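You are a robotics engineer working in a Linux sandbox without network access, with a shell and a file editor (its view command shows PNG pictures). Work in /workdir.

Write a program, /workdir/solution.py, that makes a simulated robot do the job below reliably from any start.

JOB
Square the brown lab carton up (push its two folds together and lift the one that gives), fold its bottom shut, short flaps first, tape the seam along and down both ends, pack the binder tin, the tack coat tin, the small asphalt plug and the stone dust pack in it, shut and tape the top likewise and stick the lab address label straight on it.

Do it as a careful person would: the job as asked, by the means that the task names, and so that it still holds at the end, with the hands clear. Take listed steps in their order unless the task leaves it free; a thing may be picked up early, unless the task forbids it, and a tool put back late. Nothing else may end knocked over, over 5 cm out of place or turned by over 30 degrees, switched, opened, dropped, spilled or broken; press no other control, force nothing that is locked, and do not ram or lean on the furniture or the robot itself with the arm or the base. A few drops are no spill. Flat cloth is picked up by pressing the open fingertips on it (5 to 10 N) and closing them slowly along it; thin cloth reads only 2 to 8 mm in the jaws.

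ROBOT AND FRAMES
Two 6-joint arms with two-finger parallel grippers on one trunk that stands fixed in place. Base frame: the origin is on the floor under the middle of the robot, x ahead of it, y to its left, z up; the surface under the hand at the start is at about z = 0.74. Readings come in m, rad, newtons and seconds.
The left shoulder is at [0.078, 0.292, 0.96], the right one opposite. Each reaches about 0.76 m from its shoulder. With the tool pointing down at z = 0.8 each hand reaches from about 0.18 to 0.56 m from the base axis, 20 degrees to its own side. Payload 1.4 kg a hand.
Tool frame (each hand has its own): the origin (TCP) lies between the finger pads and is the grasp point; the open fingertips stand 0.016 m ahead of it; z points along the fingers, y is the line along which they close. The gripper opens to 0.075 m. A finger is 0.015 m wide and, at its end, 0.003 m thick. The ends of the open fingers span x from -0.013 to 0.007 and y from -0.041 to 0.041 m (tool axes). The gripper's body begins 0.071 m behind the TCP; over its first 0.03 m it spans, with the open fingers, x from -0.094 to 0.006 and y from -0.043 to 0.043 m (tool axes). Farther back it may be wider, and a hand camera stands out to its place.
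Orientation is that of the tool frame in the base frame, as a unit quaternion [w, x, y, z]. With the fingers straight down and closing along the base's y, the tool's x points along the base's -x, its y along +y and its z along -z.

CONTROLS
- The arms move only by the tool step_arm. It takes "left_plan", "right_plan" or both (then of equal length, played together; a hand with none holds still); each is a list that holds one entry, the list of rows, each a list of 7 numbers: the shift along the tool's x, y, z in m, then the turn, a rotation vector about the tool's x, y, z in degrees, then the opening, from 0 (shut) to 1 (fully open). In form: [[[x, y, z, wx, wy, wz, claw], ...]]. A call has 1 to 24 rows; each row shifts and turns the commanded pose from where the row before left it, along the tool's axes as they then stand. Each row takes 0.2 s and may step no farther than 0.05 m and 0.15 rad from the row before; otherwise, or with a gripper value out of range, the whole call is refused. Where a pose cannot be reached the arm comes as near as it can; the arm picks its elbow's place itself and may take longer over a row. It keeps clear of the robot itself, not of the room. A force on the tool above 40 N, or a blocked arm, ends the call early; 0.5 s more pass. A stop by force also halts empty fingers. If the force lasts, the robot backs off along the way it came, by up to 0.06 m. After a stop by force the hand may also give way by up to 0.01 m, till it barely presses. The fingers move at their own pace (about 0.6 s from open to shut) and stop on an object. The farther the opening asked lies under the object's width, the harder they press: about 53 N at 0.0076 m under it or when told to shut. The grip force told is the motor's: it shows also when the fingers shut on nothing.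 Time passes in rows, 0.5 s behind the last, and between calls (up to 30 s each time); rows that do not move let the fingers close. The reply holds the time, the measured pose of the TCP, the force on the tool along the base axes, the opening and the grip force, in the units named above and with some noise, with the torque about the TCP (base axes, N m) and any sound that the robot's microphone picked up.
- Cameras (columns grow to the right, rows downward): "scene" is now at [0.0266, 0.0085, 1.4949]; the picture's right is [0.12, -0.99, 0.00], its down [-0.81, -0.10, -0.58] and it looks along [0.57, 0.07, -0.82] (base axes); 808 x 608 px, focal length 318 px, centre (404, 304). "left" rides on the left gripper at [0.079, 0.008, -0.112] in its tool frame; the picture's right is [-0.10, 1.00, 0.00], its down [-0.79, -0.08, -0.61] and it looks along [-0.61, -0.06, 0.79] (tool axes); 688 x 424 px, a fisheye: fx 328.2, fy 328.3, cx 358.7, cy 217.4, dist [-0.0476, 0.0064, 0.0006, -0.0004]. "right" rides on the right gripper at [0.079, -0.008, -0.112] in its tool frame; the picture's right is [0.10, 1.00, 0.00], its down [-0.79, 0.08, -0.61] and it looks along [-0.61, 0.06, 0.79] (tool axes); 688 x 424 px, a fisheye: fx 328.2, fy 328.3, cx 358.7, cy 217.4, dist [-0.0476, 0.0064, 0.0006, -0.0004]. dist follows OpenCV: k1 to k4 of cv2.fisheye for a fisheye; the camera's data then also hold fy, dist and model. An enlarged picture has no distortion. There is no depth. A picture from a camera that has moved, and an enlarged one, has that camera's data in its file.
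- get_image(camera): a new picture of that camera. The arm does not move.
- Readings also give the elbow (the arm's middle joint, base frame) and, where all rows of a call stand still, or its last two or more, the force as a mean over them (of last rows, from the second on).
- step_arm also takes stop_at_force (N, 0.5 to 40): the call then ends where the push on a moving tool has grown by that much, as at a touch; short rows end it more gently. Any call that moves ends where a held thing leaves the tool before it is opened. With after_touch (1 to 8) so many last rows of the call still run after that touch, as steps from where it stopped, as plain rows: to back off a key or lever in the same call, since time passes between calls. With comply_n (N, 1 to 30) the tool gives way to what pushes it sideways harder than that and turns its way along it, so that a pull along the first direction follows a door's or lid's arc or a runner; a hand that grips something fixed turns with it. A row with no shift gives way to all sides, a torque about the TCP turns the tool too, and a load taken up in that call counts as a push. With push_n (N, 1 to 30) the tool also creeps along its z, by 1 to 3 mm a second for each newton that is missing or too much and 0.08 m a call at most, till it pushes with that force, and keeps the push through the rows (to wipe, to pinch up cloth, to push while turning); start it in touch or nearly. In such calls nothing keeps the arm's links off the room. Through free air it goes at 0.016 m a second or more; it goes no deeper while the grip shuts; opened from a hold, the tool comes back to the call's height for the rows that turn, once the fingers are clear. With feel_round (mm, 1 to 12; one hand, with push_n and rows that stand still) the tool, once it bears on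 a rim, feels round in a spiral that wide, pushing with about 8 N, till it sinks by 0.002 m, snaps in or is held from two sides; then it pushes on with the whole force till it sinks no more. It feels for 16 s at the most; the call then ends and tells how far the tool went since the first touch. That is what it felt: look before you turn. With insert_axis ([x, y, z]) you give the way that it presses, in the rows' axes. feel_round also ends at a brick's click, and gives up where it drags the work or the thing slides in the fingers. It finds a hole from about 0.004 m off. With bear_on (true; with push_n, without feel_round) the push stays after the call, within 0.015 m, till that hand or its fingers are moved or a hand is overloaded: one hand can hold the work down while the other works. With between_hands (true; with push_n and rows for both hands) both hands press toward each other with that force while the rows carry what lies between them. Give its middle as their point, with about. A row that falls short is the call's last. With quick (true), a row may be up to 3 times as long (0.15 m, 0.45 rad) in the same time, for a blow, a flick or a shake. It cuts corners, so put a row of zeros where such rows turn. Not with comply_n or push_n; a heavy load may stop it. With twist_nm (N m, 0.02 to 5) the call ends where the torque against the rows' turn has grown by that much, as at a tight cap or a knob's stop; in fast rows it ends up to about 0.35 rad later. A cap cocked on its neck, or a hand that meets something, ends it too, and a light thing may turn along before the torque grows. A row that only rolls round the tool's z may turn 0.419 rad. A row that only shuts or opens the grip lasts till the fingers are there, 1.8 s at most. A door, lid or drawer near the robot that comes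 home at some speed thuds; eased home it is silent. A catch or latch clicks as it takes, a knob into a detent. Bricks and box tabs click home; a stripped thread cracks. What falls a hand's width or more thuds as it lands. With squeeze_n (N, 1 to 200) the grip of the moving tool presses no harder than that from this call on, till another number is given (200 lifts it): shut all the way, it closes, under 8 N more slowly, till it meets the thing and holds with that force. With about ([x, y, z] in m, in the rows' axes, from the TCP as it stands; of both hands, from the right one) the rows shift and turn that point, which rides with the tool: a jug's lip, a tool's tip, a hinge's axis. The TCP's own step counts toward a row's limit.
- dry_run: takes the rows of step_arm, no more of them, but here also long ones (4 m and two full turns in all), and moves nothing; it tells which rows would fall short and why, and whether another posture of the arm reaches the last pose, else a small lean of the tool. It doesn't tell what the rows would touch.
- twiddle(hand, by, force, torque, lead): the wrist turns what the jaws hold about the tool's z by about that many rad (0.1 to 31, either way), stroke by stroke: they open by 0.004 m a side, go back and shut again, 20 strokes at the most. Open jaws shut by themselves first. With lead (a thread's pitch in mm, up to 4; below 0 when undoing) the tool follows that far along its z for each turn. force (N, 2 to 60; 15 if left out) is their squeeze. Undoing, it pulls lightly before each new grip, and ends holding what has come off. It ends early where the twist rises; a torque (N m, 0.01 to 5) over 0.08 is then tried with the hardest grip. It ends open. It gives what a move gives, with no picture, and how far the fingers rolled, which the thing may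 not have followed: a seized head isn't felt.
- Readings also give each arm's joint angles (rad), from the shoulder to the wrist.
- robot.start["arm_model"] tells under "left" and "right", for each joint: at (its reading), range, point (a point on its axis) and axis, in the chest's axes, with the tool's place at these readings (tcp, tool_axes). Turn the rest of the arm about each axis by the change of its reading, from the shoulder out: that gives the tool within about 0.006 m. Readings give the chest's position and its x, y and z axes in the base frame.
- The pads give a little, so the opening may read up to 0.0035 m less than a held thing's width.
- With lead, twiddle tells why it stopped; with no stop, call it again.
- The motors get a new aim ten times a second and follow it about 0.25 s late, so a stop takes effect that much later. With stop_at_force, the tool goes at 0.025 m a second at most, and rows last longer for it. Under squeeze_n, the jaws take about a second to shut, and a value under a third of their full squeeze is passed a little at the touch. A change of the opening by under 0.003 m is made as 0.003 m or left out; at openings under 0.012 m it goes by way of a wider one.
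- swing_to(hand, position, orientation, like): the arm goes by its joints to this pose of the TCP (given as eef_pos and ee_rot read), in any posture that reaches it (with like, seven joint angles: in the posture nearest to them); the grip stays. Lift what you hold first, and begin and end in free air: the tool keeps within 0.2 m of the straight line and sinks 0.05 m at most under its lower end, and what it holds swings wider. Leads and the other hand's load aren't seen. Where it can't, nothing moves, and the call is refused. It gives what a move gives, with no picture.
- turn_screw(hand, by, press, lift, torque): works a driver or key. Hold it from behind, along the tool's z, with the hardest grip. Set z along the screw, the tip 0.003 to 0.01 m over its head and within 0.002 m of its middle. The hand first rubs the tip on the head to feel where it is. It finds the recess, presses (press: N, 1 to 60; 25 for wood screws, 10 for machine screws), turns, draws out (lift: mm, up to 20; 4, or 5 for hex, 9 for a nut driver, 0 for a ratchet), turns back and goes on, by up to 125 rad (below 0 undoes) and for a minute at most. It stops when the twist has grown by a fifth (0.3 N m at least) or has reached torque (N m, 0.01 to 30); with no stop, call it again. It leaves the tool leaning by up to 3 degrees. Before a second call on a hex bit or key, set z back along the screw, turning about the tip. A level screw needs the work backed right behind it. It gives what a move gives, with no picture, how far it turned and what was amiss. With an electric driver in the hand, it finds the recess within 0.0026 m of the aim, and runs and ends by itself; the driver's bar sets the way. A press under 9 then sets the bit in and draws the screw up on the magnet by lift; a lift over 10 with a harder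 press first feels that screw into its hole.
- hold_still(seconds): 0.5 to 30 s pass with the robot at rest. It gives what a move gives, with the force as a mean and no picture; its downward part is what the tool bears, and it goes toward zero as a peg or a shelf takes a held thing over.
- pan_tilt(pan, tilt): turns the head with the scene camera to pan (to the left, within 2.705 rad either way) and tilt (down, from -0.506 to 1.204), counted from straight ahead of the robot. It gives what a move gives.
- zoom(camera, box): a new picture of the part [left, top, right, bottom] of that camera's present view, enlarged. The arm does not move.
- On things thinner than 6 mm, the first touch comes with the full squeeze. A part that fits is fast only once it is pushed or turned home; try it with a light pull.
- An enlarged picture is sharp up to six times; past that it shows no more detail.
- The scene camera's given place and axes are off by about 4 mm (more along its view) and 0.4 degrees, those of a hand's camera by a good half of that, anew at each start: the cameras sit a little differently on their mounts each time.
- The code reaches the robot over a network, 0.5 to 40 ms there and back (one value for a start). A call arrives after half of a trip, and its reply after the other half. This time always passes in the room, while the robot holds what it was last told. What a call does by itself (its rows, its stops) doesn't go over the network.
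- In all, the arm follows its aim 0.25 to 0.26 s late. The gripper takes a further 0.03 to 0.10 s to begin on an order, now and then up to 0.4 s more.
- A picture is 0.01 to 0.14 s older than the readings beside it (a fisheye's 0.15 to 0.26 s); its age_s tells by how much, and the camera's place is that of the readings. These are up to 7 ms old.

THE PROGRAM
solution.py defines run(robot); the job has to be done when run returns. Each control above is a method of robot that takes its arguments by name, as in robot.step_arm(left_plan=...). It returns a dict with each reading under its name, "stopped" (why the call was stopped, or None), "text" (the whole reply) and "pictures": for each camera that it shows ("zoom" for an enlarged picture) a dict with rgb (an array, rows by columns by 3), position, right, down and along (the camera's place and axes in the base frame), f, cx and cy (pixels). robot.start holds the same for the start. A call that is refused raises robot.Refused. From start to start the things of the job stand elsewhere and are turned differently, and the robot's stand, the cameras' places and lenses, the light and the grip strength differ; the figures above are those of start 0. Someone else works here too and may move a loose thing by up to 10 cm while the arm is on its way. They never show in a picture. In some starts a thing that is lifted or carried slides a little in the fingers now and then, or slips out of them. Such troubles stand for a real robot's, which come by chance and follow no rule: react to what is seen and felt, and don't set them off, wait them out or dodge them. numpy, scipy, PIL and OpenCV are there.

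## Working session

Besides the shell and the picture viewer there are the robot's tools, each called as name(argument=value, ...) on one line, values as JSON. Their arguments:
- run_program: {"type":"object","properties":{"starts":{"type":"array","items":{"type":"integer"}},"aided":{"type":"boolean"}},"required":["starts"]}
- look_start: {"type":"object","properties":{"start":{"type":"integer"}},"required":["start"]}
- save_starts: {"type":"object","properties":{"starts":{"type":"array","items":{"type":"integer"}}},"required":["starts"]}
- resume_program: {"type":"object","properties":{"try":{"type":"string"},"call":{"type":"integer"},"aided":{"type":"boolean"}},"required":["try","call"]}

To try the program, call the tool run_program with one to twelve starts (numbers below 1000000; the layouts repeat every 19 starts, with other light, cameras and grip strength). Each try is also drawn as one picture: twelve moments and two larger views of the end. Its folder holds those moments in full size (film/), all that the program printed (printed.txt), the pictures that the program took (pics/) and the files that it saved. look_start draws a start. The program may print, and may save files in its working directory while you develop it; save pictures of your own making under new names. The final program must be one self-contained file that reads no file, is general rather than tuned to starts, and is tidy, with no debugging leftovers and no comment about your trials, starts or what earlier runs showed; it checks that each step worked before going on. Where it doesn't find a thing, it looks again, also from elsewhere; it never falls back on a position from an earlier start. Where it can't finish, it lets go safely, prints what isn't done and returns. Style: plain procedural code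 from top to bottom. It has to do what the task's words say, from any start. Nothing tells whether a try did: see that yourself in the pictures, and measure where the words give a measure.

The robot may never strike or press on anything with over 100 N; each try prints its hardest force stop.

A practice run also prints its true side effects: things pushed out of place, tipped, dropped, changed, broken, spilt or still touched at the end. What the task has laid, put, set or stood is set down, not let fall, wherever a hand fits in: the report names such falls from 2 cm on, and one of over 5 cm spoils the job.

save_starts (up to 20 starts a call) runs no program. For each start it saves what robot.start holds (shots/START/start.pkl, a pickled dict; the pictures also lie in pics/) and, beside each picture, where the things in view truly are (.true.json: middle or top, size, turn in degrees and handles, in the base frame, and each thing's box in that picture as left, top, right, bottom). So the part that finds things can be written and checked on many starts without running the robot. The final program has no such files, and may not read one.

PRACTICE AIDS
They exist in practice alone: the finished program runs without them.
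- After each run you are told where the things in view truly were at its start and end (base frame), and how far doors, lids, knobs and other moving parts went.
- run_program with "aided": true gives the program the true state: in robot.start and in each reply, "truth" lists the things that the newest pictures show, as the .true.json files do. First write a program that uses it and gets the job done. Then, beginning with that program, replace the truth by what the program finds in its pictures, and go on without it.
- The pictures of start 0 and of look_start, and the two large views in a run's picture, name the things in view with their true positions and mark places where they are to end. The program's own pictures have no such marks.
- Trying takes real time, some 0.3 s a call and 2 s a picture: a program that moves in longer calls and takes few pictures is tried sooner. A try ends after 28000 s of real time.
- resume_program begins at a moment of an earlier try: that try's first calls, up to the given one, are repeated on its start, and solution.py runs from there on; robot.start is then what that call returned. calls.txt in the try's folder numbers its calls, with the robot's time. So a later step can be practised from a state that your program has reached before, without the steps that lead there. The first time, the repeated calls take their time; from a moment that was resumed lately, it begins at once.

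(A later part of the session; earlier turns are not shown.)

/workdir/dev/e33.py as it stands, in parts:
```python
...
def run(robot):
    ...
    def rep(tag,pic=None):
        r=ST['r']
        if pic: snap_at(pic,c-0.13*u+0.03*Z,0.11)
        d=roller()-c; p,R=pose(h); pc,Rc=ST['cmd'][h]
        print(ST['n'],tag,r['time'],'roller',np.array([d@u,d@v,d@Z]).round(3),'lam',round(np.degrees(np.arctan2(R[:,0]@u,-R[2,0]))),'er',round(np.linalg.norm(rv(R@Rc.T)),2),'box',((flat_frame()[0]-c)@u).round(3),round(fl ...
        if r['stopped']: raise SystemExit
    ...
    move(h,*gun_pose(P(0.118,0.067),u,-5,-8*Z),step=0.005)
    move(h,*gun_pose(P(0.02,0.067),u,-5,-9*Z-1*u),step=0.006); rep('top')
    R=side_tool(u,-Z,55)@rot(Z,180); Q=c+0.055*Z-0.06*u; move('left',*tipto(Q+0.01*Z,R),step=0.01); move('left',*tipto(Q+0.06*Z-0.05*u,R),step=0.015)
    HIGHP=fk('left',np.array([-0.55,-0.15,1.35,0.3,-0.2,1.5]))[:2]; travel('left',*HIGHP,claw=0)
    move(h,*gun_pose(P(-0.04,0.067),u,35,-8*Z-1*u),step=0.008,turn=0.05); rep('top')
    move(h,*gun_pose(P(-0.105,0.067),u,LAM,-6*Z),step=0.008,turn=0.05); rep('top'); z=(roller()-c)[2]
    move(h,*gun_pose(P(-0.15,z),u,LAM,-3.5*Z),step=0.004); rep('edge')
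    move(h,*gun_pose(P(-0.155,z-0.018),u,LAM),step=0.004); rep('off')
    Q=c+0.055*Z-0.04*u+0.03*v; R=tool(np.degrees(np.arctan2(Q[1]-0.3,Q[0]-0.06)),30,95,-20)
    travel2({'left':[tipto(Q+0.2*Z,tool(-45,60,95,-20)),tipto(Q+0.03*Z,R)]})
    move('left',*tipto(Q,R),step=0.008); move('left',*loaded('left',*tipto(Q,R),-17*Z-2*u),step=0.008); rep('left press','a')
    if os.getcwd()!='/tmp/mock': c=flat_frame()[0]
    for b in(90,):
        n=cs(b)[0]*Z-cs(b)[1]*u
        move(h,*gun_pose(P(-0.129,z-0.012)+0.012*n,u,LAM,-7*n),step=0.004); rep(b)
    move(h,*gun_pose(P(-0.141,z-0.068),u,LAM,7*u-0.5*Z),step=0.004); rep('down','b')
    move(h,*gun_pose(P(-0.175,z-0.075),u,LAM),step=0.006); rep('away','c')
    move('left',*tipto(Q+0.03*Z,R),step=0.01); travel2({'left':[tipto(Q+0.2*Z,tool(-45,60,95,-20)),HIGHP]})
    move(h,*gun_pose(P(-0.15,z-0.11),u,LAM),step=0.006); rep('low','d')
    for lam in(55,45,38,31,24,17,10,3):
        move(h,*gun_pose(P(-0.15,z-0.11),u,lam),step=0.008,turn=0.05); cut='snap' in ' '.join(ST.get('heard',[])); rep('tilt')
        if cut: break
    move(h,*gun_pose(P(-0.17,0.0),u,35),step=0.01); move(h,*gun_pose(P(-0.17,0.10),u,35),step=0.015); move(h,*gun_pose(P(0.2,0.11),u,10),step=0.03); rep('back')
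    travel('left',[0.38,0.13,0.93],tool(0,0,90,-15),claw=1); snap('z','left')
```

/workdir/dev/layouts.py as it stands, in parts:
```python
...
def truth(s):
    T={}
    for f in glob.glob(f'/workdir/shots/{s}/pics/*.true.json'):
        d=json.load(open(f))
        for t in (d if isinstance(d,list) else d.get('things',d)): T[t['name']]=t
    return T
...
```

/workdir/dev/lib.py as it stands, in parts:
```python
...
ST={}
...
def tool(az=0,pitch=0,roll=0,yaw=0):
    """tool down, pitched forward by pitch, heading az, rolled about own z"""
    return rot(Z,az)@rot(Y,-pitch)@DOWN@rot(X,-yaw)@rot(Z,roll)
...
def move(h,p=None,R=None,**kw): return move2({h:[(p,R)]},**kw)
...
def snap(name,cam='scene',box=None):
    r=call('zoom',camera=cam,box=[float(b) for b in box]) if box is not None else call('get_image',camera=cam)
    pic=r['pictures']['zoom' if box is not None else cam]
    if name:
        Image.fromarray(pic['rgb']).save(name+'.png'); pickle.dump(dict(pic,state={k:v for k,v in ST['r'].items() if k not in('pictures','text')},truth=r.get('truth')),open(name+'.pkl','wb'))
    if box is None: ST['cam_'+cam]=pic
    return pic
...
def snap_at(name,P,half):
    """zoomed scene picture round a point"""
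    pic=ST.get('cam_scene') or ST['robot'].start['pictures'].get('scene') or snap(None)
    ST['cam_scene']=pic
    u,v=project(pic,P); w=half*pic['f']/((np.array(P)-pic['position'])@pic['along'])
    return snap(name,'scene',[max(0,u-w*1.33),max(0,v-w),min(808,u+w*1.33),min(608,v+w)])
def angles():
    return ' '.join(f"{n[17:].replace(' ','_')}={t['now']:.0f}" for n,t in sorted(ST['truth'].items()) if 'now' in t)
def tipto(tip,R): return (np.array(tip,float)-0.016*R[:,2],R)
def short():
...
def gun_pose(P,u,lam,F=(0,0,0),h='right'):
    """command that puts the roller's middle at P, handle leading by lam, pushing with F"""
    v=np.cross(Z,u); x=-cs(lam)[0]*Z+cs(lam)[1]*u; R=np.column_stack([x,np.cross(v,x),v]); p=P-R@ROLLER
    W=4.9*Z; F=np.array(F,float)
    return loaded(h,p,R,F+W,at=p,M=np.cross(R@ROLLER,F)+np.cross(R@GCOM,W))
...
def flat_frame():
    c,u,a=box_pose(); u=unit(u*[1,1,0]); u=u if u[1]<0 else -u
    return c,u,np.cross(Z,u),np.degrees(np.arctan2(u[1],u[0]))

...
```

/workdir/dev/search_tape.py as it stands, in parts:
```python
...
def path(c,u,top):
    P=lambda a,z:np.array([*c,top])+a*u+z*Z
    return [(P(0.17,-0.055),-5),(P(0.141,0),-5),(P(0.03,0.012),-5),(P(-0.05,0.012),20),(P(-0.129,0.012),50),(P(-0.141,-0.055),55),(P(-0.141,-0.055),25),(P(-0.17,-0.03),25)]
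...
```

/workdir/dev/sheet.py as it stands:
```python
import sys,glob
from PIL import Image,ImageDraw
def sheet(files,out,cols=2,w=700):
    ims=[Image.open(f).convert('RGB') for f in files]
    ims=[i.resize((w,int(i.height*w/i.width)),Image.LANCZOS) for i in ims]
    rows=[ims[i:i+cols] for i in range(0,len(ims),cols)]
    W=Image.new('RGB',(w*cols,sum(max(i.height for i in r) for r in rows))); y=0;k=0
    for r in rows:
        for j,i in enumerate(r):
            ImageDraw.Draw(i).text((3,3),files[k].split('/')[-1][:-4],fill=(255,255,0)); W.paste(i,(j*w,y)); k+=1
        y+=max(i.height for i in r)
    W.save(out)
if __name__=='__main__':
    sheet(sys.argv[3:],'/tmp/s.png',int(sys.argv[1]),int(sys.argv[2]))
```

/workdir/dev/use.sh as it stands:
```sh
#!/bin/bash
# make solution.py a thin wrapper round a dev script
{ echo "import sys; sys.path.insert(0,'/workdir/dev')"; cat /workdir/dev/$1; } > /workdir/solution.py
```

resume_program(try="056_start9", call=311, aided=true)

```text
start 9: the program ran to its end; ended at 512 s after 19 calls; force stops 0; side effects: lc carton back bottom is still touched; lc gun is still touched; picture: runs/064_start9/film.png
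truly, at the start (base frame, m): binder tin middle [0.692, 0.063, 0.758], turned -178.0 degrees; brown lab carton inside top [0.415, 0.135, 0.828], turned -90.0 degrees; tack coat tin middle [0.658, -0.103, 0.758], turned 163.0 degrees; small asphalt plug middle [0.718, -0.337, 0.759], turned -10.0 degrees; stone dust pack middle [0.635, 0.306, 0.757], turned -151.0 degrees; lab address label middle [0.455, 0.38, 0.815], turned -90.0 degrees; brown lab carton back bottom flap middle [0.366, -0.035, 0.752], turned to 0.0 degrees (shut 90.0, open 0.0); brown lab carton back wall middle [0.46, -0.035, 0.752], turned to 178.0 degrees (shut 90.0, open 0.0); brown lab carton left bottom flap middle [0.37, 0.175, 0.749], turned to 0.0 degrees (shut 90.0, open 0.0); brown lab carton front bottom flap middle [0.366, 0.135, 0.742], turned to 0.0 degrees (shut 90.0, open 0.0); brown lab carton left wall middle [0.46, 0.175, 0.749], turned to 2.0 degrees (shut 90.0, open 0.0); label feeder middle [0.481, 0.38, 0.777], turned -90.0 degrees; brown lab carton back top flap middle [0.554, -0.035, 0.752], turned to 0.0 degrees (shut 90.0, open 0.0); red tape gun middle [0.466, -0.271, 0.769], turned 10.0 degrees; brown lab carton left top flap middle [0.55, 0.175, 0.749], turned to 0.0 degrees (shut 90.0, open 0.0); brown lab carton front top flap middle [0.554, 0.135, 0.742], turned to 0.0 degrees (shut 90.0, open 0.0)
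truly, at the end (base frame, m): brown lab carton middle [0.324, -0.146, 0.876], turned -88.0 degrees; binder tin middle [0.692, 0.063, 0.758], turned -178.0 degrees; brown lab carton inside top [0.411, -0.144, 0.921], turned -88.0 degrees; tack coat tin middle [0.658, -0.103, 0.758], turned 163.0 degrees; small asphalt plug middle [0.718, -0.337, 0.759], turned -10.0 degrees; stone dust pack middle [0.635, 0.306, 0.757], turned -151.0 degrees; lab address label middle [0.455, 0.38, 0.815], turned -90.0 degrees; brown lab carton left bottom flap middle [0.407, -0.061, 0.914], turned to 102.5 degrees (shut 90.0, open 0.0); red tape gun middle [0.401, 0.17, 0.966], turned -90.0 degrees; brown lab carton back bottom flap middle [0.454, -0.147, 0.927], turned to 90.7 degrees (shut 90.0, open 0.0); brown lab carton front bottom flap middle [0.367, -0.145, 0.927], turned to 90.3 degrees (shut 90.0, open 0.0); brown lab carton left wall middle [0.407, -0.019, 0.876], turned to 88.3 degrees (shut 90.0, open 0.0); brown lab carton back wall middle [0.498, -0.146, 0.876], turned to 91.7 degrees (shut 90.0, open 0.0); brown lab carton right bottom flap middle [0.414, -0.231, 0.912], turned to 105.4 degrees (shut 90.0, open 0.0); brown lab carton left top flap middle [0.407, -0.019, 0.787], turned to -0.0 degrees (shut 90.0, open 0.0); brown lab carton front top flap middle [0.325, -0.146, 0.783], turned to 0.8 degrees (shut 90.0, open 0.0)
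truly, parts that move: brown lab carton back bottom flap turns from 90 (shut) to 0 (open) degrees: 0 at the start, 0 to 90.7 on the way, 90.7 at the end; brown lab carton back wall turns from 90 (shut) to 0 (open) degrees: 178 at the start, 91.7 to 178 on the way, 91.7 at the end; brown lab carton left bottom flap turns from 90 (shut) to 0 (open) degrees: 0 at the start, 0 to 102.5 on the way, 102.5 at the end; brown lab carton front bottom flap turns from 90 (shut) to 0 (open) degrees: 0 at the start, 0 to 90.3 on the way, 90.3 at the end; brown lab carton left wall turns from 90 (shut) to 0 (open) degrees: 2 at the start, 2 to 88.3 on the way, 88.3 at the end; brown lab carton back top flap turns from 90 (shut) to 0 (open) degrees: 0 at the start, 0 to 0 on the way, 0 at the end; brown lab carton left top flap turns from 90 (shut) to 0 (open) degrees: 0 at the start, 0 to 0 on the way, -0 at the end; brown lab carton front top flap turns from 90 (shut) to 0 (open) degrees: 0 at the start, -2.9 to 0.8 on the way, 0.8 at the end
2 wall 469.5 roller [0.123 0.003 0.078] lam -7 er 0.15 box 0.002 -88.2 [4.3, 0.6, -3.9]  rip, rip
5 top 478.8 roller [ 0.018 -0.     0.067] lam -6 er 0.18 box 0.003 -88.2 [-1.2, -2.0, 3.3]  rip rip, rip
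10 top 492.7 roller [-0.052  0.     0.063] lam 32 er 0.02 box 0.002 -88.0 [-1.2, -3.7, 1.0]  rip, rip, rip rip
12 top 499.0 roller [-0.106 -0.001  0.064] lam 82 er 0.12 box 0.002 -88.0 [-2.6, -6.1, 0.4]  rip, rip rip
13 edge 502.0 roller [-0.159  0.001  0.041] lam 78 er 0.03 box 0.004 -87.9 [-2.6, -10.0, -2.0]  
14 off 502.9 roller [-0.157  0.     0.052] lam 84 er 0.02 box 0.004 -87.9 [-2.5, -8.0, -2.7]  
19 left press 512.1 roller [-0.159  0.     0.033] lam 83 er 0.05 box 0.014 -88.4 [0.8, -0.4, -2.9] stopped in row 18 (left hand): the arm was blocked (hand on something outside); the commanded pose is now the measured one
```

```bash
cd /workdir; sed -i 's/-17\*Z-2\*u/-13*Z-3*u/; s/Q\[0\]-0.06)),30,95,-20)/Q[0]-0.06)),25,95,-15)/' dev/e33.py; python3 dev/mock.py dev/e33.py 056_start9 462.2 | grep -E "MOCK|Error|Trace|!!"; dev/use.sh e33.py
```

```text
   MOCK call 38 both near 0.025
```

resume_program(try="056_start9", call=311, aided=true)

```text
start 9: the program ran to its end; ended at 556 s after 41 calls; force stops 0; side effects: lc gun is still touched; picture: runs/065_start9/film.png
truly, at the start (base frame, m): binder tin middle [0.692, 0.063, 0.758], turned -178.0 degrees; brown lab carton inside top [0.415, 0.135, 0.828], turned -90.0 degrees; tack coat tin middle [0.658, -0.103, 0.758], turned 163.0 degrees; small asphalt plug middle [0.718, -0.337, 0.759], turned -10.0 degrees; stone dust pack middle [0.635, 0.306, 0.757], turned -151.0 degrees; lab address label middle [0.455, 0.38, 0.815], turned -90.0 degrees; brown lab carton back bottom flap middle [0.366, -0.035, 0.752], turned to 0.0 degrees (shut 90.0, open 0.0); brown lab carton back wall middle [0.46, -0.035, 0.752], turned to 178.0 degrees (shut 90.0, open 0.0); brown lab carton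 left bottom flap middle [0.37, 0.175, 0.749], turned to 0.0 degrees (shut 90.0, open 0.0); brown lab carton front bottom flap middle [0.366, 0.135, 0.742], turned to 0.0 degrees (shut 90.0, open 0.0); brown lab carton left wall middle [0.46, 0.175, 0.749], turned to 2.0 degrees (shut 90.0, open 0.0); label feeder middle [0.481, 0.38, 0.777], turned -90.0 degrees; brown lab carton back top flap middle [0.554, -0.035, 0.752], turned to 0.0 degrees (shut 90.0, open 0.0); red tape gun middle [0.466, -0.271, 0.769], turned 10.0 degrees; brown lab carton left top flap middle [0.55, 0.175, 0.749], turned to 0.0 degrees (shut 90.0, open 0.0); brown lab carton front top flap middle [0.554, 0.135, 0.742], turned to 0.0 degrees (shut 90.0, open 0.0)
truly, at the end (base frame, m): brown lab carton middle [0.316, -0.222, 0.876], turned -87.0 degrees; binder tin middle [0.692, 0.063, 0.758], turned -178.0 degrees; brown lab carton inside top [0.403, -0.218, 0.921], turned -87.0 degrees; tack coat tin middle [0.658, -0.103, 0.758], turned 163.0 degrees; small asphalt plug middle [0.718, -0.337, 0.759], turned -10.0 degrees; stone dust pack middle [0.635, 0.306, 0.757], turned -151.0 degrees; lab address label middle [0.455, 0.38, 0.815], turned -90.0 degrees; red tape gun middle [0.415, -0.364, 1.127], turned -106.0 degrees; brown lab carton left wall middle [0.396, -0.093, 0.876], turned to 88.3 degrees (shut 90.0, open 0.0); brown lab carton right bottom flap middle [0.408, -0.305, 0.912], turned to 104.9 degrees (shut 90.0, open 0.0); brown lab carton back bottom flap middle [0.446, -0.22, 0.927], turned to 90.6 degrees (shut 90.0, open 0.0); brown lab carton left top flap middle [0.396, -0.093, 0.787], turned to -0.0 degrees (shut 90.0, open 0.0); brown lab carton left bottom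 flap middle [0.397, -0.136, 0.914], turned to 102.0 degrees (shut 90.0, open 0.0); brown lab carton front bottom flap middle [0.359, -0.22, 0.927], turned to 90.3 degrees (shut 90.0, open 0.0); brown lab carton right wall middle [0.409, -0.347, 0.876], turned to 88.3 degrees (shut 90.0, open 0.0); label feeder middle [0.481, 0.38, 0.777], turned -90.0 degrees
truly, parts that move: brown lab carton back bottom flap turns from 90 (shut) to 0 (open) degrees: 0 at the start, 0 to 90.7 on the way, 90.6 at the end; brown lab carton back wall turns from 90 (shut) to 0 (open) degrees: 178 at the start, 91.7 to 178 on the way, 91.7 at the end; brown lab carton left bottom flap turns from 90 (shut) to 0 (open) degrees: 0 at the start, 0 to 102.5 on the way, 102 at the end; brown lab carton front bottom flap turns from 90 (shut) to 0 (open) degrees: 0 at the start, 0 to 90.3 on the way, 90.3 at the end; brown lab carton left wall turns from 90 (shut) to 0 (open) degrees: 2 at the start, 2 to 88.3 on the way, 88.3 at the end; brown lab carton back top flap turns from 90 (shut) to 0 (open) degrees: 0 at the start, 0 to 0 on the way, 0 at the end; brown lab carton left top flap turns from 90 (shut) to 0 (open) degrees: 0 at the start, 0 to 0 on the way, -0 at the end; brown lab carton front top flap turns from 90 (shut) to 0 (open) degrees: 0 at the start, -3 to 1.2 on the way, 1.1 at the end
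2 wall 469.5 roller [0.125 0.004 0.078] lam -7 er 0.15 box 0.002 -88.2 [0.6, -0.1, -5.7]  rip, rip
5 top 478.7 roller [ 0.019 -0.     0.067] lam -6 er 0.18 box 0.003 -88.2 [-1.1, -2.6, 3.3]  rip rip, rip
10 top 492.8 roller [-0.053  0.001  0.063] lam 32 er 0.02 box 0.002 -88.4 [-1.9, -4.4, 0.9]  rip, rip, rip rip
12 top 499.1 roller [-0.107 -0.     0.063] lam 82 er 0.11 box 0.002 -88.4 [-3.0, -12.2, 2.8]  rip rip
13 edge 502.0 roller [-0.16   0.002  0.039] lam 78 er 0.03 box 0.004 -88.2 [-1.5, -6.6, -2.7]  
14 off 503.0 roller [-0.157  0.001  0.052] lam 84 er 0.03 box 0.004 -88.2 [0.4, 2.6, -4.4]  
19 left press 510.8 roller [-0.157  0.001  0.052] lam 84 er 0.03 box 0.008 -88.2 [0.1, -3.1, -3.1]  
20 90 514.6 roller [-0.113 -0.021  0.067] lam 89 er 0.02 box 0.0 -88.2 [-3.1, -6.0, -1.1]  
22 down 518.4 roller [-0.11  -0.023  0.064] lam 99 er 0.16 box 0.0 -88.2 [-0.2, -3.0, 3.6]  
24 away 521.9 roller [-0.178 -0.001 -0.004] lam 83 er 0.03 box 0.0 -88.2 [5.2, 16.6, -8.6]  
28 low 530.7 roller [-0.153 -0.003 -0.044] lam 85 er 0.02 box -0.007 -87.7 [-2.4, -7.8, -1.5]  snap
29 tilt 534.2 roller [-0.156 -0.001 -0.045] lam 54 er 0.02 box -0.007 -87.7 [3.4, 10.1, -8.2]  
30 tilt 535.8 roller [-0.157 -0.001 -0.045] lam 44 er 0.03 box -0.007 -87.7 [1.3, 3.0, -5.1]  
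31 tilt 537.1 roller [-0.16   0.    -0.043] lam 36 er 0.03 box -0.0 -87.3 [1.0, 5.1, -4.9]  
32 tilt 538.5 roller [-0.161  0.    -0.043] lam 29 er 0.03 box 0.013 -87.1 [1.9, 3.5, -8.8]  
33 tilt 539.8 roller [-0.162  0.001 -0.041] lam 22 er 0.04 box 0.027 -86.8 [2.4, 4.2, -4.2]  
34 tilt 541.1 roller [-0.163  0.001 -0.04 ] lam 15 er 0.04 box 0.042 -87.3 [3.3, 9.4, -5.5]  
35 tilt 542.3 roller [-0.164  0.002 -0.037] lam 8 er 0.05 box 0.061 -87.1 [-1.0, -1.1, -4.2]  
36 tilt 543.5 roller [-0.162  0.001 -0.039] lam 1 er 0.07 box 0.079 -87.1 [1.8, 2.8, -4.6]  
39 back 552.3 roller [0.202 0.004 0.112] lam 10 er 0.16 box 0.08 -87.1 [-1.6, 2.4, -5.0]
```

```bash
cd /workdir/runs/065_start9; python3 ../../dev/sheet.py 3 660 a.png b.png c.png d.png z.png ../058_start9/a.png; ls ../05[2-8]_start9/*.png | head -50
```

```text
../052_start9/a.png
../052_start9/b.png
../052_start9/c.png
../052_start9/d.png
../052_start9/e.png
../052_start9/film.png
../053_start9/a.png
../053_start9/b.png
../053_start9/c.png
../053_start9/d.png
../053_start9/e.png
../053_start9/f.png
../053_start9/film.png
../054_start9/film.png
../055_start9/a.png
../055_start9/b.png
../055_start9/c30.png
../055_start9/c60.png
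../055_start9/c90.png
../055_start9/d10.png
../055_start9/d4.png
../055_start9/d7.png
../055_start9/film.png
../056_start9/a.png
../056_start9/b.png
../056_start9/c.png
../056_start9/d.png
../056_start9/e.png
../056_start9/f.png
../056_start9/f2.png
../056_start9/film.png
../056_start9/g2.png
../056_start9/h.png
../056_start9/h2.png
../056_start9/i.png
../056_start9/i2.png
../056_start9/t24.png
../056_start9/t31.png
../056_start9/t38.png
../056_start9/t45.png
../057_start9/film.png
../058_start9/a.png
../058_start9/b.png
../058_start9/film.png
../058_start9/left0.png
../058_start9/left1.png
../058_start9/right0.png
../058_start9/right1.png
```

View /tmp/s.png

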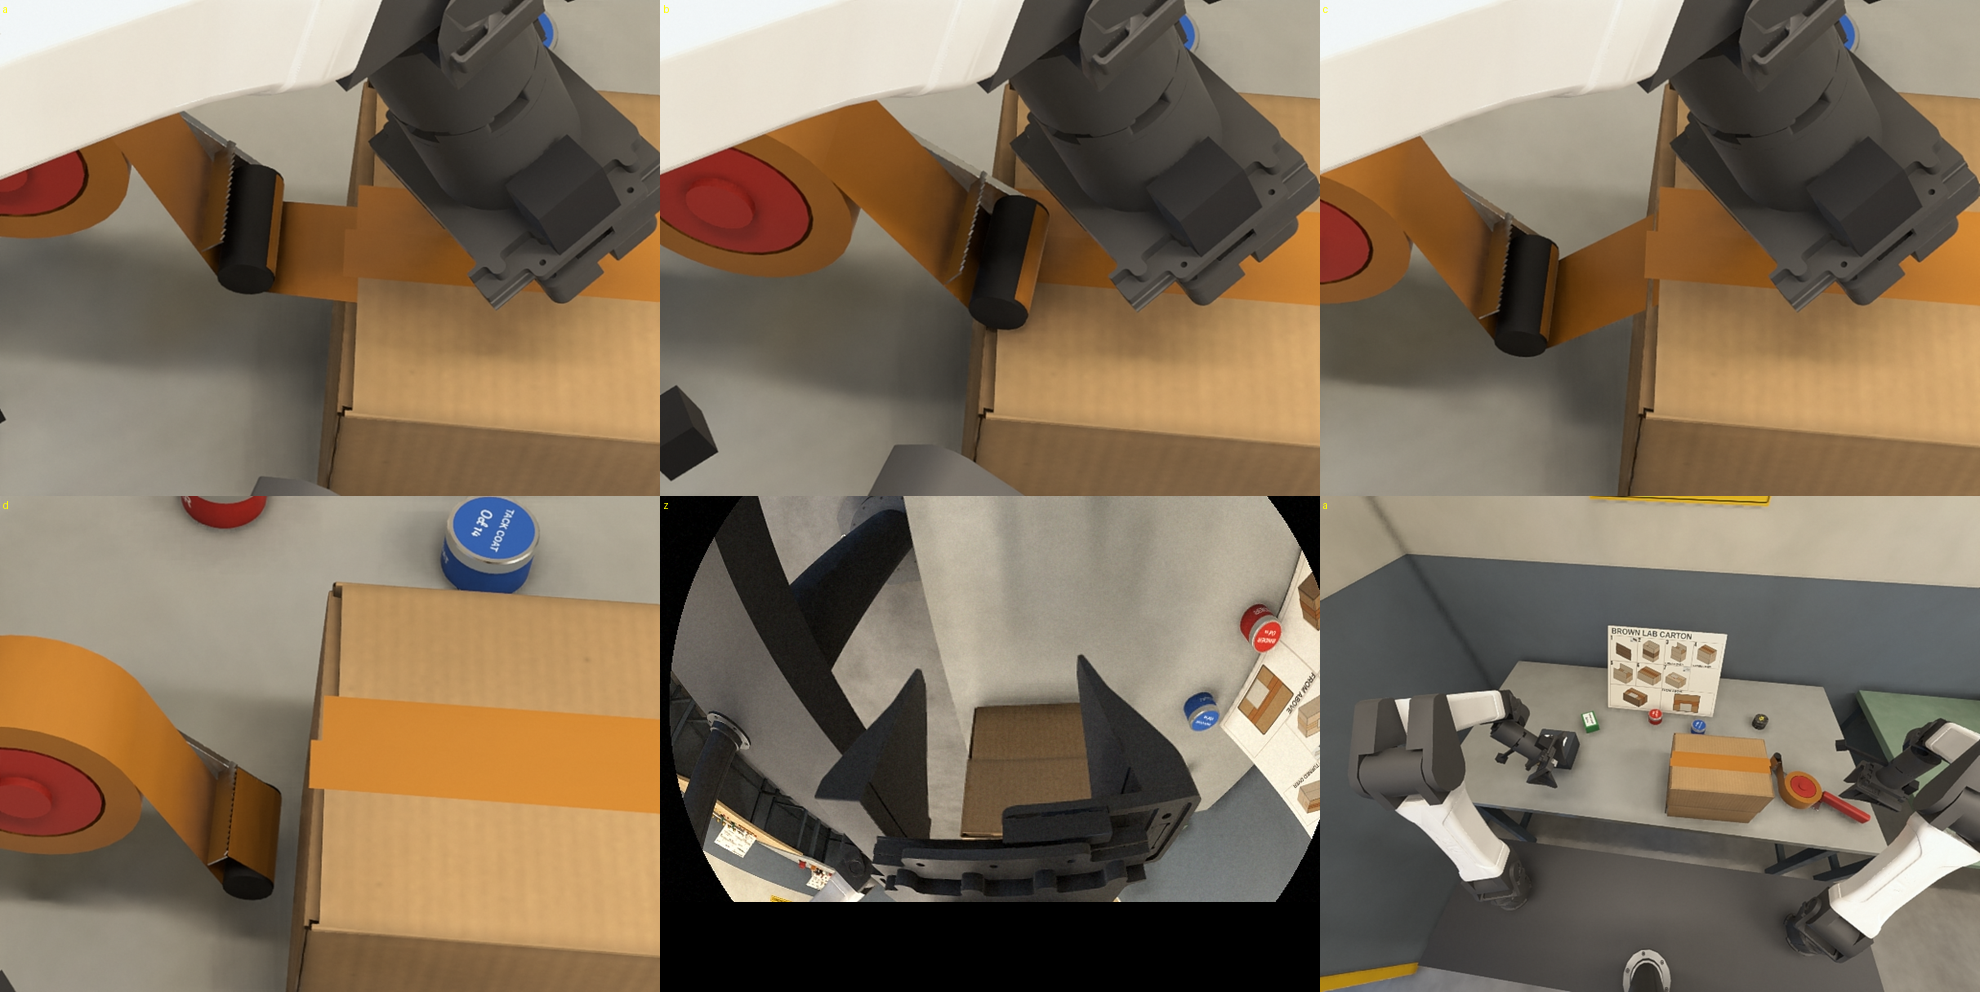

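```bash
cd /workdir; python3 - <<'E'
s=open('/workdir/dev/e33.py').read()
a=s.index("    for b in(90,):"); b=s.index("    move('left',*tipto(Q+0.03*Z,R),step=0.01); travel2")
s=s[:a]+"""    move(h,*gun_pose(P(-0.15,z-0.04),u,LAM),step=0.004); rep('below')
    move(h,*gun_pose(P(-0.138,z-0.04),u,LAM,6*u-0.5*Z),step=0.004); rep('wall','a')
    move(h,*gun_pose(P(-0.138,z-0.068),u,LAM,6*u-0.5*Z),step=0.004); rep('down','b')
    move(h,*gun_pose(P(-0.165,z-0.075),u,LAM),step=0.006); rep('away','c')
"""+s[b:]
a=s.index("    move(h,*gun_pose(P(-0.15,z-0.11),u,LAM)"); b=s.index("    move(h,*gun_pose(P(-0.17,0.0),u,35)")
s=s[:a]+"""    snap(None)
    if os.getcwd()!='/tmp/mock': c=flat_frame()[0]
    move(h,*gun_pose(P(-0.145,z-0.085),u,LAM),step=0.006); rep('low','d')
    for lam in(60,50,43,36,29,22,15):
        move(h,*gun_pose(P(-0.145,z-0.085),u,lam),step=0.008,turn=0.05); cut='snap' in ' '.join(ST.get('heard',[])); rep('tilt')
        if cut: break
"""+s[b:]
s=s.replace("rep('left press','a')","snap(None); rep('left press')")
open('/workdir/dev/e33.py','w').write(s)
E
python3 dev/mock.py dev/e33.py 056_start9 462.2 | grep -E "MOCK|Error|Trace|!!"; dev/use.sh e33.py
```

```text
   MOCK call 40 both near 0.025
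```

resume_program(try="056_start9", call=311, aided=true)

```text
start 9: the program ran to its end; ended at 552 s after 42 calls; force stops 0; side effects: lc gun is still touched; picture: runs/066_start9/film.png
truly, at the start (base frame, m): binder tin middle [0.692, 0.063, 0.758], turned -178.0 degrees; brown lab carton inside top [0.415, 0.135, 0.828], turned -90.0 degrees; tack coat tin middle [0.658, -0.103, 0.758], turned 163.0 degrees; small asphalt plug middle [0.718, -0.337, 0.759], turned -10.0 degrees; stone dust pack middle [0.635, 0.306, 0.757], turned -151.0 degrees; lab address label middle [0.455, 0.38, 0.815], turned -90.0 degrees; brown lab carton back bottom flap middle [0.366, -0.035, 0.752], turned to 0.0 degrees (shut 90.0, open 0.0); brown lab carton back wall middle [0.46, -0.035, 0.752], turned to 178.0 degrees (shut 90.0, open 0.0); brown lab carton left bottom flap middle [0.37, 0.175, 0.749], turned to 0.0 degrees (shut 90.0, open 0.0); brown lab carton front bottom flap middle [0.366, 0.135, 0.742], turned to 0.0 degrees (shut 90.0, open 0.0); brown lab carton left wall middle [0.46, 0.175, 0.749], turned to 2.0 degrees (shut 90.0, open 0.0); label feeder middle [0.481, 0.38, 0.777], turned -90.0 degrees; brown lab carton back top flap middle [0.554, -0.035, 0.752], turned to 0.0 degrees (shut 90.0, open 0.0); red tape gun middle [0.466, -0.271, 0.769], turned 10.0 degrees; brown lab carton left top flap middle [0.55, 0.175, 0.749], turned to 0.0 degrees (shut 90.0, open 0.0); brown lab carton front top flap middle [0.554, 0.135, 0.742], turned to 0.0 degrees (shut 90.0, open 0.0)
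truly, at the end (base frame, m): brown lab carton middle [0.314, -0.163, 0.876], turned -87.0 degrees; binder tin middle [0.692, 0.063, 0.758], turned -178.0 degrees; brown lab carton inside top [0.401, -0.158, 0.921], turned -87.0 degrees; tack coat tin middle [0.658, -0.103, 0.758], turned 163.0 degrees; small asphalt plug middle [0.718, -0.337, 0.759], turned -10.0 degrees; stone dust pack middle [0.635, 0.306, 0.757], turned -151.0 degrees; lab address label middle [0.455, 0.38, 0.815], turned -90.0 degrees; red tape gun middle [0.409, -0.355, 1.13], turned -104.0 degrees; brown lab carton left wall middle [0.395, -0.034, 0.876], turned to 88.3 degrees (shut 90.0, open 0.0); brown lab carton left bottom flap middle [0.396, -0.076, 0.914], turned to 102.3 degrees (shut 90.0, open 0.0); brown lab carton left top flap middle [0.395, -0.034, 0.787], turned to -0.0 degrees (shut 90.0, open 0.0); brown lab carton right bottom flap middle [0.407, -0.246, 0.912], turned to 105.3 degrees (shut 90.0, open 0.0); brown lab carton right wall middle [0.408, -0.288, 0.876], turned to 88.3 degrees (shut 90.0, open 0.0); brown lab carton front bottom flap middle [0.357, -0.161, 0.927], turned to 90.3 degrees (shut 90.0, open 0.0); brown lab carton back bottom flap middle [0.445, -0.161, 0.927], turned to 90.7 degrees (shut 90.0, open 0.0); label feeder middle [0.481, 0.38, 0.777], turned -90.0 degrees
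truly, parts that move: brown lab carton back bottom flap turns from 90 (shut) to 0 (open) degrees: 0 at the start, 0 to 90.7 on the way, 90.7 at the end; brown lab carton back wall turns from 90 (shut) to 0 (open) degrees: 178 at the start, 91.7 to 178 on the way, 91.7 at the end; brown lab carton left bottom flap turns from 90 (shut) to 0 (open) degrees: 0 at the start, 0 to 102.5 on the way, 102.3 at the end; brown lab carton front bottom flap turns from 90 (shut) to 0 (open) degrees: 0 at the start, 0 to 90.3 on the way, 90.3 at the end; brown lab carton left wall turns from 90 (shut) to 0 (open) degrees: 2 at the start, 2 to 88.3 on the way, 88.3 at the end; brown lab carton back top flap turns from 90 (shut) to 0 (open) degrees: 0 at the start, 0 to 0 on the way, 0 at the end; brown lab carton left top flap turns from 90 (shut) to 0 (open) degrees: 0 at the start, 0 to 0 on the way, -0 at the end; brown lab carton front top flap turns from 90 (shut) to 0 (open) degrees: 0 at the start, -3 to 0.9 on the way, 0.9 at the end
2 wall 469.5 roller [0.124 0.004 0.078] lam -7 er 0.15 box 0.002 -88.2 [0.6, -0.4, -6.7]  rip, rip
5 top 478.7 roller [ 0.019 -0.001  0.067] lam -6 er 0.18 box 0.003 -88.2 [-1.2, -1.9, 3.2]  rip rip, rip
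10 top 492.6 roller [-0.053  0.001  0.063] lam 32 er 0.02 box 0.002 -88.2 [-2.3, -3.2, -0.6]  rip, rip rip
12 top 499.0 roller [-0.106 -0.     0.064] lam 83 er 0.12 box 0.002 -88.2 [-1.5, -4.3, 2.7]  rip, rip rip
13 edge 502.0 roller [-0.159  0.001  0.04 ] lam 78 er 0.04 box 0.004 -88.2 [-1.0, -5.5, -3.9]  
14 off 502.9 roller [-0.157  0.002  0.052] lam 84 er 0.03 box 0.004 -88.2 [-3.9, -12.6, -2.6]  
18 left press 510.9 roller [-0.158  0.002  0.053] lam 83 er 0.03 box 0.01 -88.2 [-1.3, -3.7, -3.5]  
19 below 512.9 roller [-0.154 -0.002  0.026] lam 85 er 0.02 box 0.0 -88.2 [1.2, 4.6, -5.1]  
21 wall 515.6 roller [-0.132 -0.008  0.025] lam 85 er 0.1 box 0.0 -88.2 [0.8, 6.9, -1.6]  rip
23 down 518.1 roller [-0.132 -0.007  0.004] lam 86 er 0.1 box 0.0 -88.2 [-1.0, 0.0, -1.0]  rip
25 away 521.1 roller [-0.17  -0.    -0.005] lam 83 er 0.03 box 0.0 -88.2 [-1.6, -4.7, -0.8]  
30 low 528.9 roller [-0.149  0.    -0.023] lam 84 er 0.02 box 0.0 -87.3 [4.7, 11.3, -6.4]  
31 tilt 532.1 roller [-0.149 -0.002 -0.02 ] lam 59 er 0.02 box 0.0 -87.3 [-3.2, -9.1, -3.8]  
32 tilt 533.6 roller [-0.151 -0.001 -0.019] lam 49 er 0.02 box 0.0 -87.3 [2.0, 4.6, -5.5]  
33 tilt 535.0 roller [-0.15  -0.    -0.019] lam 42 er 0.03 box 0.0 -87.3 [1.1, 3.9, -4.5]  
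34 tilt 536.3 roller [-0.153 -0.001 -0.019] lam 34 er 0.03 box 0.0 -87.3 [1.2, 4.0, -5.2]  
35 tilt 537.7 roller [-0.156  0.001 -0.017] lam 27 er 0.03 box 0.003 -87.2 [1.4, 3.7, -5.3]  
36 tilt 539.0 roller [-0.159  0.001 -0.015] lam 20 er 0.03 box 0.008 -87.1 [2.7, 6.3, -3.9]  
37 tilt 540.4 roller [-0.16   0.002 -0.013] lam 12 er 0.04 box 0.015 -86.9 [1.2, 3.6, -3.4]  
40 back 548.5 roller [0.203 0.005 0.115] lam 10 er 0.15 box 0.031 -87.1 [-3.5, 2.4, -7.1]  snap
```

```bash
cd /workdir/runs/066_start9; python3 ../../dev/sheet.py 2 660 b.png c.png d.png z.png
```

```text
(no output)
```

View /tmp/s.png

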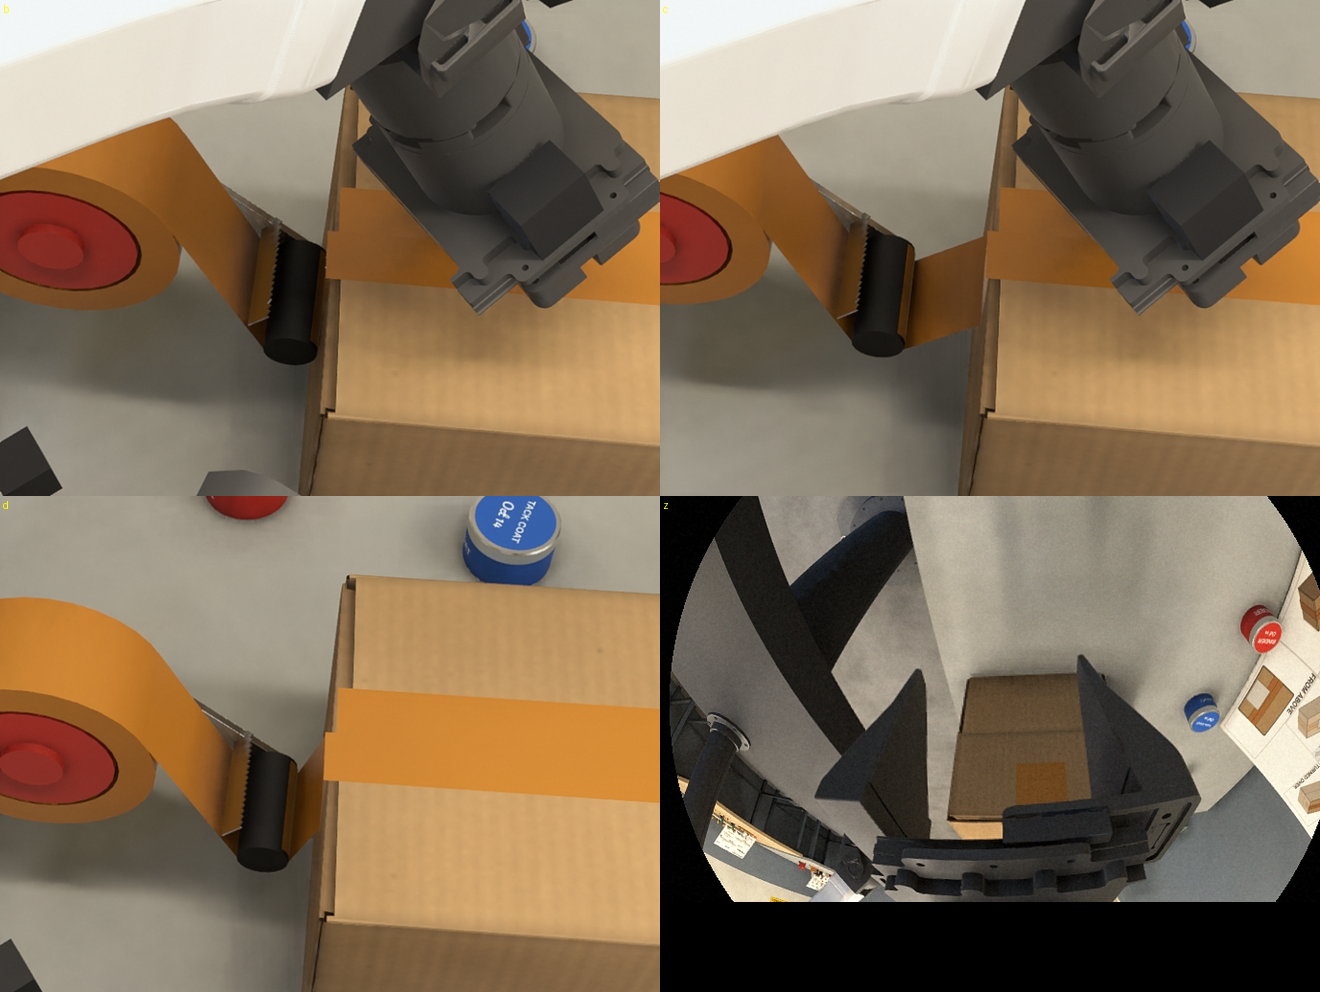

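```bash
cd /workdir
cat dev/layouts.py; python3 dev/layouts.py; python3 - <<'E'
import sys; sys.path.insert(0,'/workdir/dev')
from layouts import truth
for s in range(19):
    T=truth(s); print(s,*[(n[:4],*[round(x,2) for x in T[n]['centre'][:2]]) if n in T else None for n in('binder tin','tack coat tin','small asphalt plug','stone dust pack','label feeder','red tape gun')], T.get('label feeder',{}).get('yaw'),T.get('red tape gun',{}).get('yaw'),T['brown lab carton inside']['yaw'])
E
```

```text
import json,glob,numpy as np,cv2
def truth(s):
    T={}
    for f in glob.glob(f'/workdir/shots/{s}/pics/*.true.json'):
        d=json.load(open(f))
        for t in (d if isinstance(d,list) else d.get('things',d)): T[t['name']]=t
    return T
if __name__=='__main__':
    S=300; ims=[]
    for s in range(19):
        T=truth(s); im=np.full((270,400,3),255,np.uint8)
        px=lambda p:(int(200-p[1]*S),int(265-p[0]*S))
        def box(c,yaw,a,b,col):
            u=np.array([np.cos(np.radians(yaw)),np.sin(np.radians(yaw))]); v=np.array([-u[1],u[0]])
            cv2.polylines(im,[np.array([px(np.array(c[:2])+i*u+j*v) for i,j in((a[0],b[0]),(a[1],b[0]),(a[1],b[1]),(a[0],b[1]))])],True,col,1)
        for x in(0.2,0.4,0.6): cv2.line(im,px((x,0.66)),px((x,-0.66)),(225,225,225))
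        cv2.line(im,px((0,0)),px((0.85,0)),(225,225,225))
        t=dict(T['brown lab carton inside']); a=np.radians(t['yaw']); t['centre']=np.array(t['top'][:2])+0.0445*np.array([-np.sin(a),np.cos(a)]); box(t['centre'],t['yaw'],(-0.125,0.295),(-0.135,0.135),(30,90,160)); box(t['centre'],t['yaw'],(-0.125,0.125),(-0.05,0.05),(30,90,160))
        t=T['label feeder']; box(t['centre'],t['yaw'],(-0.06,0.06),(-0.059,0.059),(0,0,0))
        t=T['lab address label']; box(t['centre'],t['yaw'],(-0.038,0.038),(-0.057,0.057),(150,150,150))
        t=T.get('red tape gun',dict(centre=np.zeros(3),yaw=0)); box(t['centre'],t['yaw'],(-0.153,-0.03),(-0.029,-0.007),(0,0,255)); a=np.radians(t['yaw']); G=np.array([[np.cos(a),-np.sin(a)],[np.sin(a),np.cos(a)]])
        cv2.circle(im,px(t['centre'][:2]+G@[0.036,0.009]),int(0.054*S),(0,120,255)); cv2.circle(im,px(t['centre'][:2]+G@[0.142,-0.05]),int(0.012*S),(0,0,0))
        for n,col in(('binder tin',(0,0,255)),('tack coat tin',(255,0,0)),('small asphalt plug',(0,0,0))): cv2.circle(im,px(T.get(n,dict(centre=[0,0]))['centre']),int(0.027*S),col,-1)
        t=T.get('stone dust pack',dict(centre=np.zeros(3),yaw=0)); box(t['centre'],t['yaw'],(-0.0375,0.0375),(-0.025,0.025),(0,160,0))
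        for y in(0.3,-0.3): cv2.circle(im,px((0.06,y)),4,(0,0,0),-1)
        cv2.putText(im,str(s),(5,20),0,0.6,(0,0,0),1); cv2.rectangle(im,(0,0),(399,269),(0,0,0))
        ims.append(im)
    ims.append(ims[0]*0+255)
    cv2.imwrite('/tmp/lay.png',np.vstack([np.hstack(ims[i:i+4]) for i in range(0,20,4)]))
0 ('bind', 0.66, -0.01) ('tack', 0.73, -0.35) ('smal', 0.76, -0.27) ('ston', 0.67, 0.18) ('labe', 0.41, 0.37) ('red ', 0.5, -0.25) -53.0 6.0 -85.0
1 ('bind', 0.62, 0.18) ('tack', 0.63, -0.47) ('smal', 0.7, -0.36) ('ston', 0.68, 0.32) ('labe', 0.43, 0.33) ('red ', 0.42, -0.32) -90.0 10.0 -90.0
2 ('bind', 0.49, 0.14) ('tack', 0.57, -0.21) ('smal', 0.5, 0.03) ('ston', 0.53, 0.23) ('labe', 0.33, 0.43) ('red ', 0.32, -0.22) -90.0 10.0 -90.0
3 ('bind', 0.54, 0.12) ('tack', 0.61, -0.47) ('smal', 0.65, -0.34) ('ston', 0.53, 0.36) ('labe', 0.33, 0.29) ('red ', 0.32, -0.34) -82.0 6.0 -87.0
4 ('bind', 0.67, 0.34) ('tack', 0.69, -0.44) ('smal', 0.62, 0.05) ('ston', 0.56, 0.42) ('labe', 0.43, 0.33) None -90.0 None -90.0
5 ('bind', 0.56, 0.33) ('tack', 0.54, -0.41) ('smal', 0.52, -0.07) ('ston', 0.44, 0.46) ('labe', 0.33, 0.33) ('red ', 0.32, -0.32) -90.0 10.0 -90.0
6 ('bind', 0.63, 0.36) ('tack', 0.76, -0.34) ('smal', 0.66, 0.18) ('ston', 0.54, 0.38) ('labe', 0.42, 0.44) ('red ', 0.5, -0.23) -88.0 9.0 -63.0
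7 ('bind', 0.66, 0.19) ('tack', 0.54, -0.55) ('smal', 0.68, -0.45) ('ston', 0.71, 0.27) ('labe', 0.45, 0.27) ('red ', 0.43, -0.36) -97.0 9.0 -74.0
8 ('bind', 0.52, 0.07) ('tack', 0.73, -0.37) ('smal', 0.56, -0.05) ('ston', 0.5, 0.4) ('labe', 0.28, 0.31) None -107.0 None -68.0
9 ('bind', 0.69, 0.06) ('tack', 0.66, -0.1) ('smal', 0.72, -0.34) ('ston', 0.64, 0.31) ('labe', 0.48, 0.38) ('red ', 0.47, -0.27) -90.0 10.0 -90.0
10 ('bind', 0.35, 0.55) ('tack', 0.66, -0.29) ('smal', 0.56, -0.19) ('ston', 0.51, 0.34) ('labe', 0.32, 0.42) ('red ', 0.32, -0.23) -88.0 2.0 -90.0
11 ('bind', 0.32, 0.4) ('tack', 0.72, -0.35) ('smal', 0.7, -0.25) ('ston', 0.63, 0.57) ('labe', 0.45, 0.47) ('red ', 0.41, -0.21) -57.0 10.0 -111.0
12 ('bind', 0.53, 0.2) ('tack', 0.54, -0.25) ('smal', 0.53, 0.1) ('ston', 0.63, 0.31) ('labe', 0.4, 0.38) ('red ', 0.31, -0.26) -95.0 8.0 -84.0
13 ('bind', 0.47, 0.31) ('tack', 0.55, -0.27) ('smal', 0.52, 0.14) ('ston', 0.46, 0.51) ('labe', 0.31, 0.39) None -126.0 None -78.0
14 ('bind', 0.56, -0.02) ('tack', 0.63, -0.57) ('smal', 0.63, -0.37) ('ston', 0.59, 0.24) ('labe', 0.38, 0.25) ('red ', 0.36, -0.39) -98.0 8.0 -90.0
15 ('bind', 0.57, 0.14) ('tack', 0.68, -0.22) ('smal', 0.64, -0.42) ('ston', 0.6, 0.48) ('labe', 0.46, 0.44) None -106.0 None -97.0
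16 ('bind', 0.31, 0.41) ('tack', 0.58, -0.42) ('smal', 0.67, -0.26) ('ston', 0.61, 0.33) ('labe', 0.43, 0.38) ('red ', 0.42, -0.27) -90.0 10.0 -90.0
17 ('bind', 0.54, 0.2) ('tack', 0.45, -0.57) ('smal', 0.57, 0.06) ('ston', 0.64, 0.35) ('labe', 0.41, 0.3) None -55.0 None -88.0
18 ('bind', 0.57, 0.28) ('tack', 0.53, -0.22) ('smal', 0.57, -0.42) ('ston', 0.45, 0.36) ('labe', 0.33, 0.28) ('red ', 0.32, -0.37) -90.0 10.0 -90.0
```

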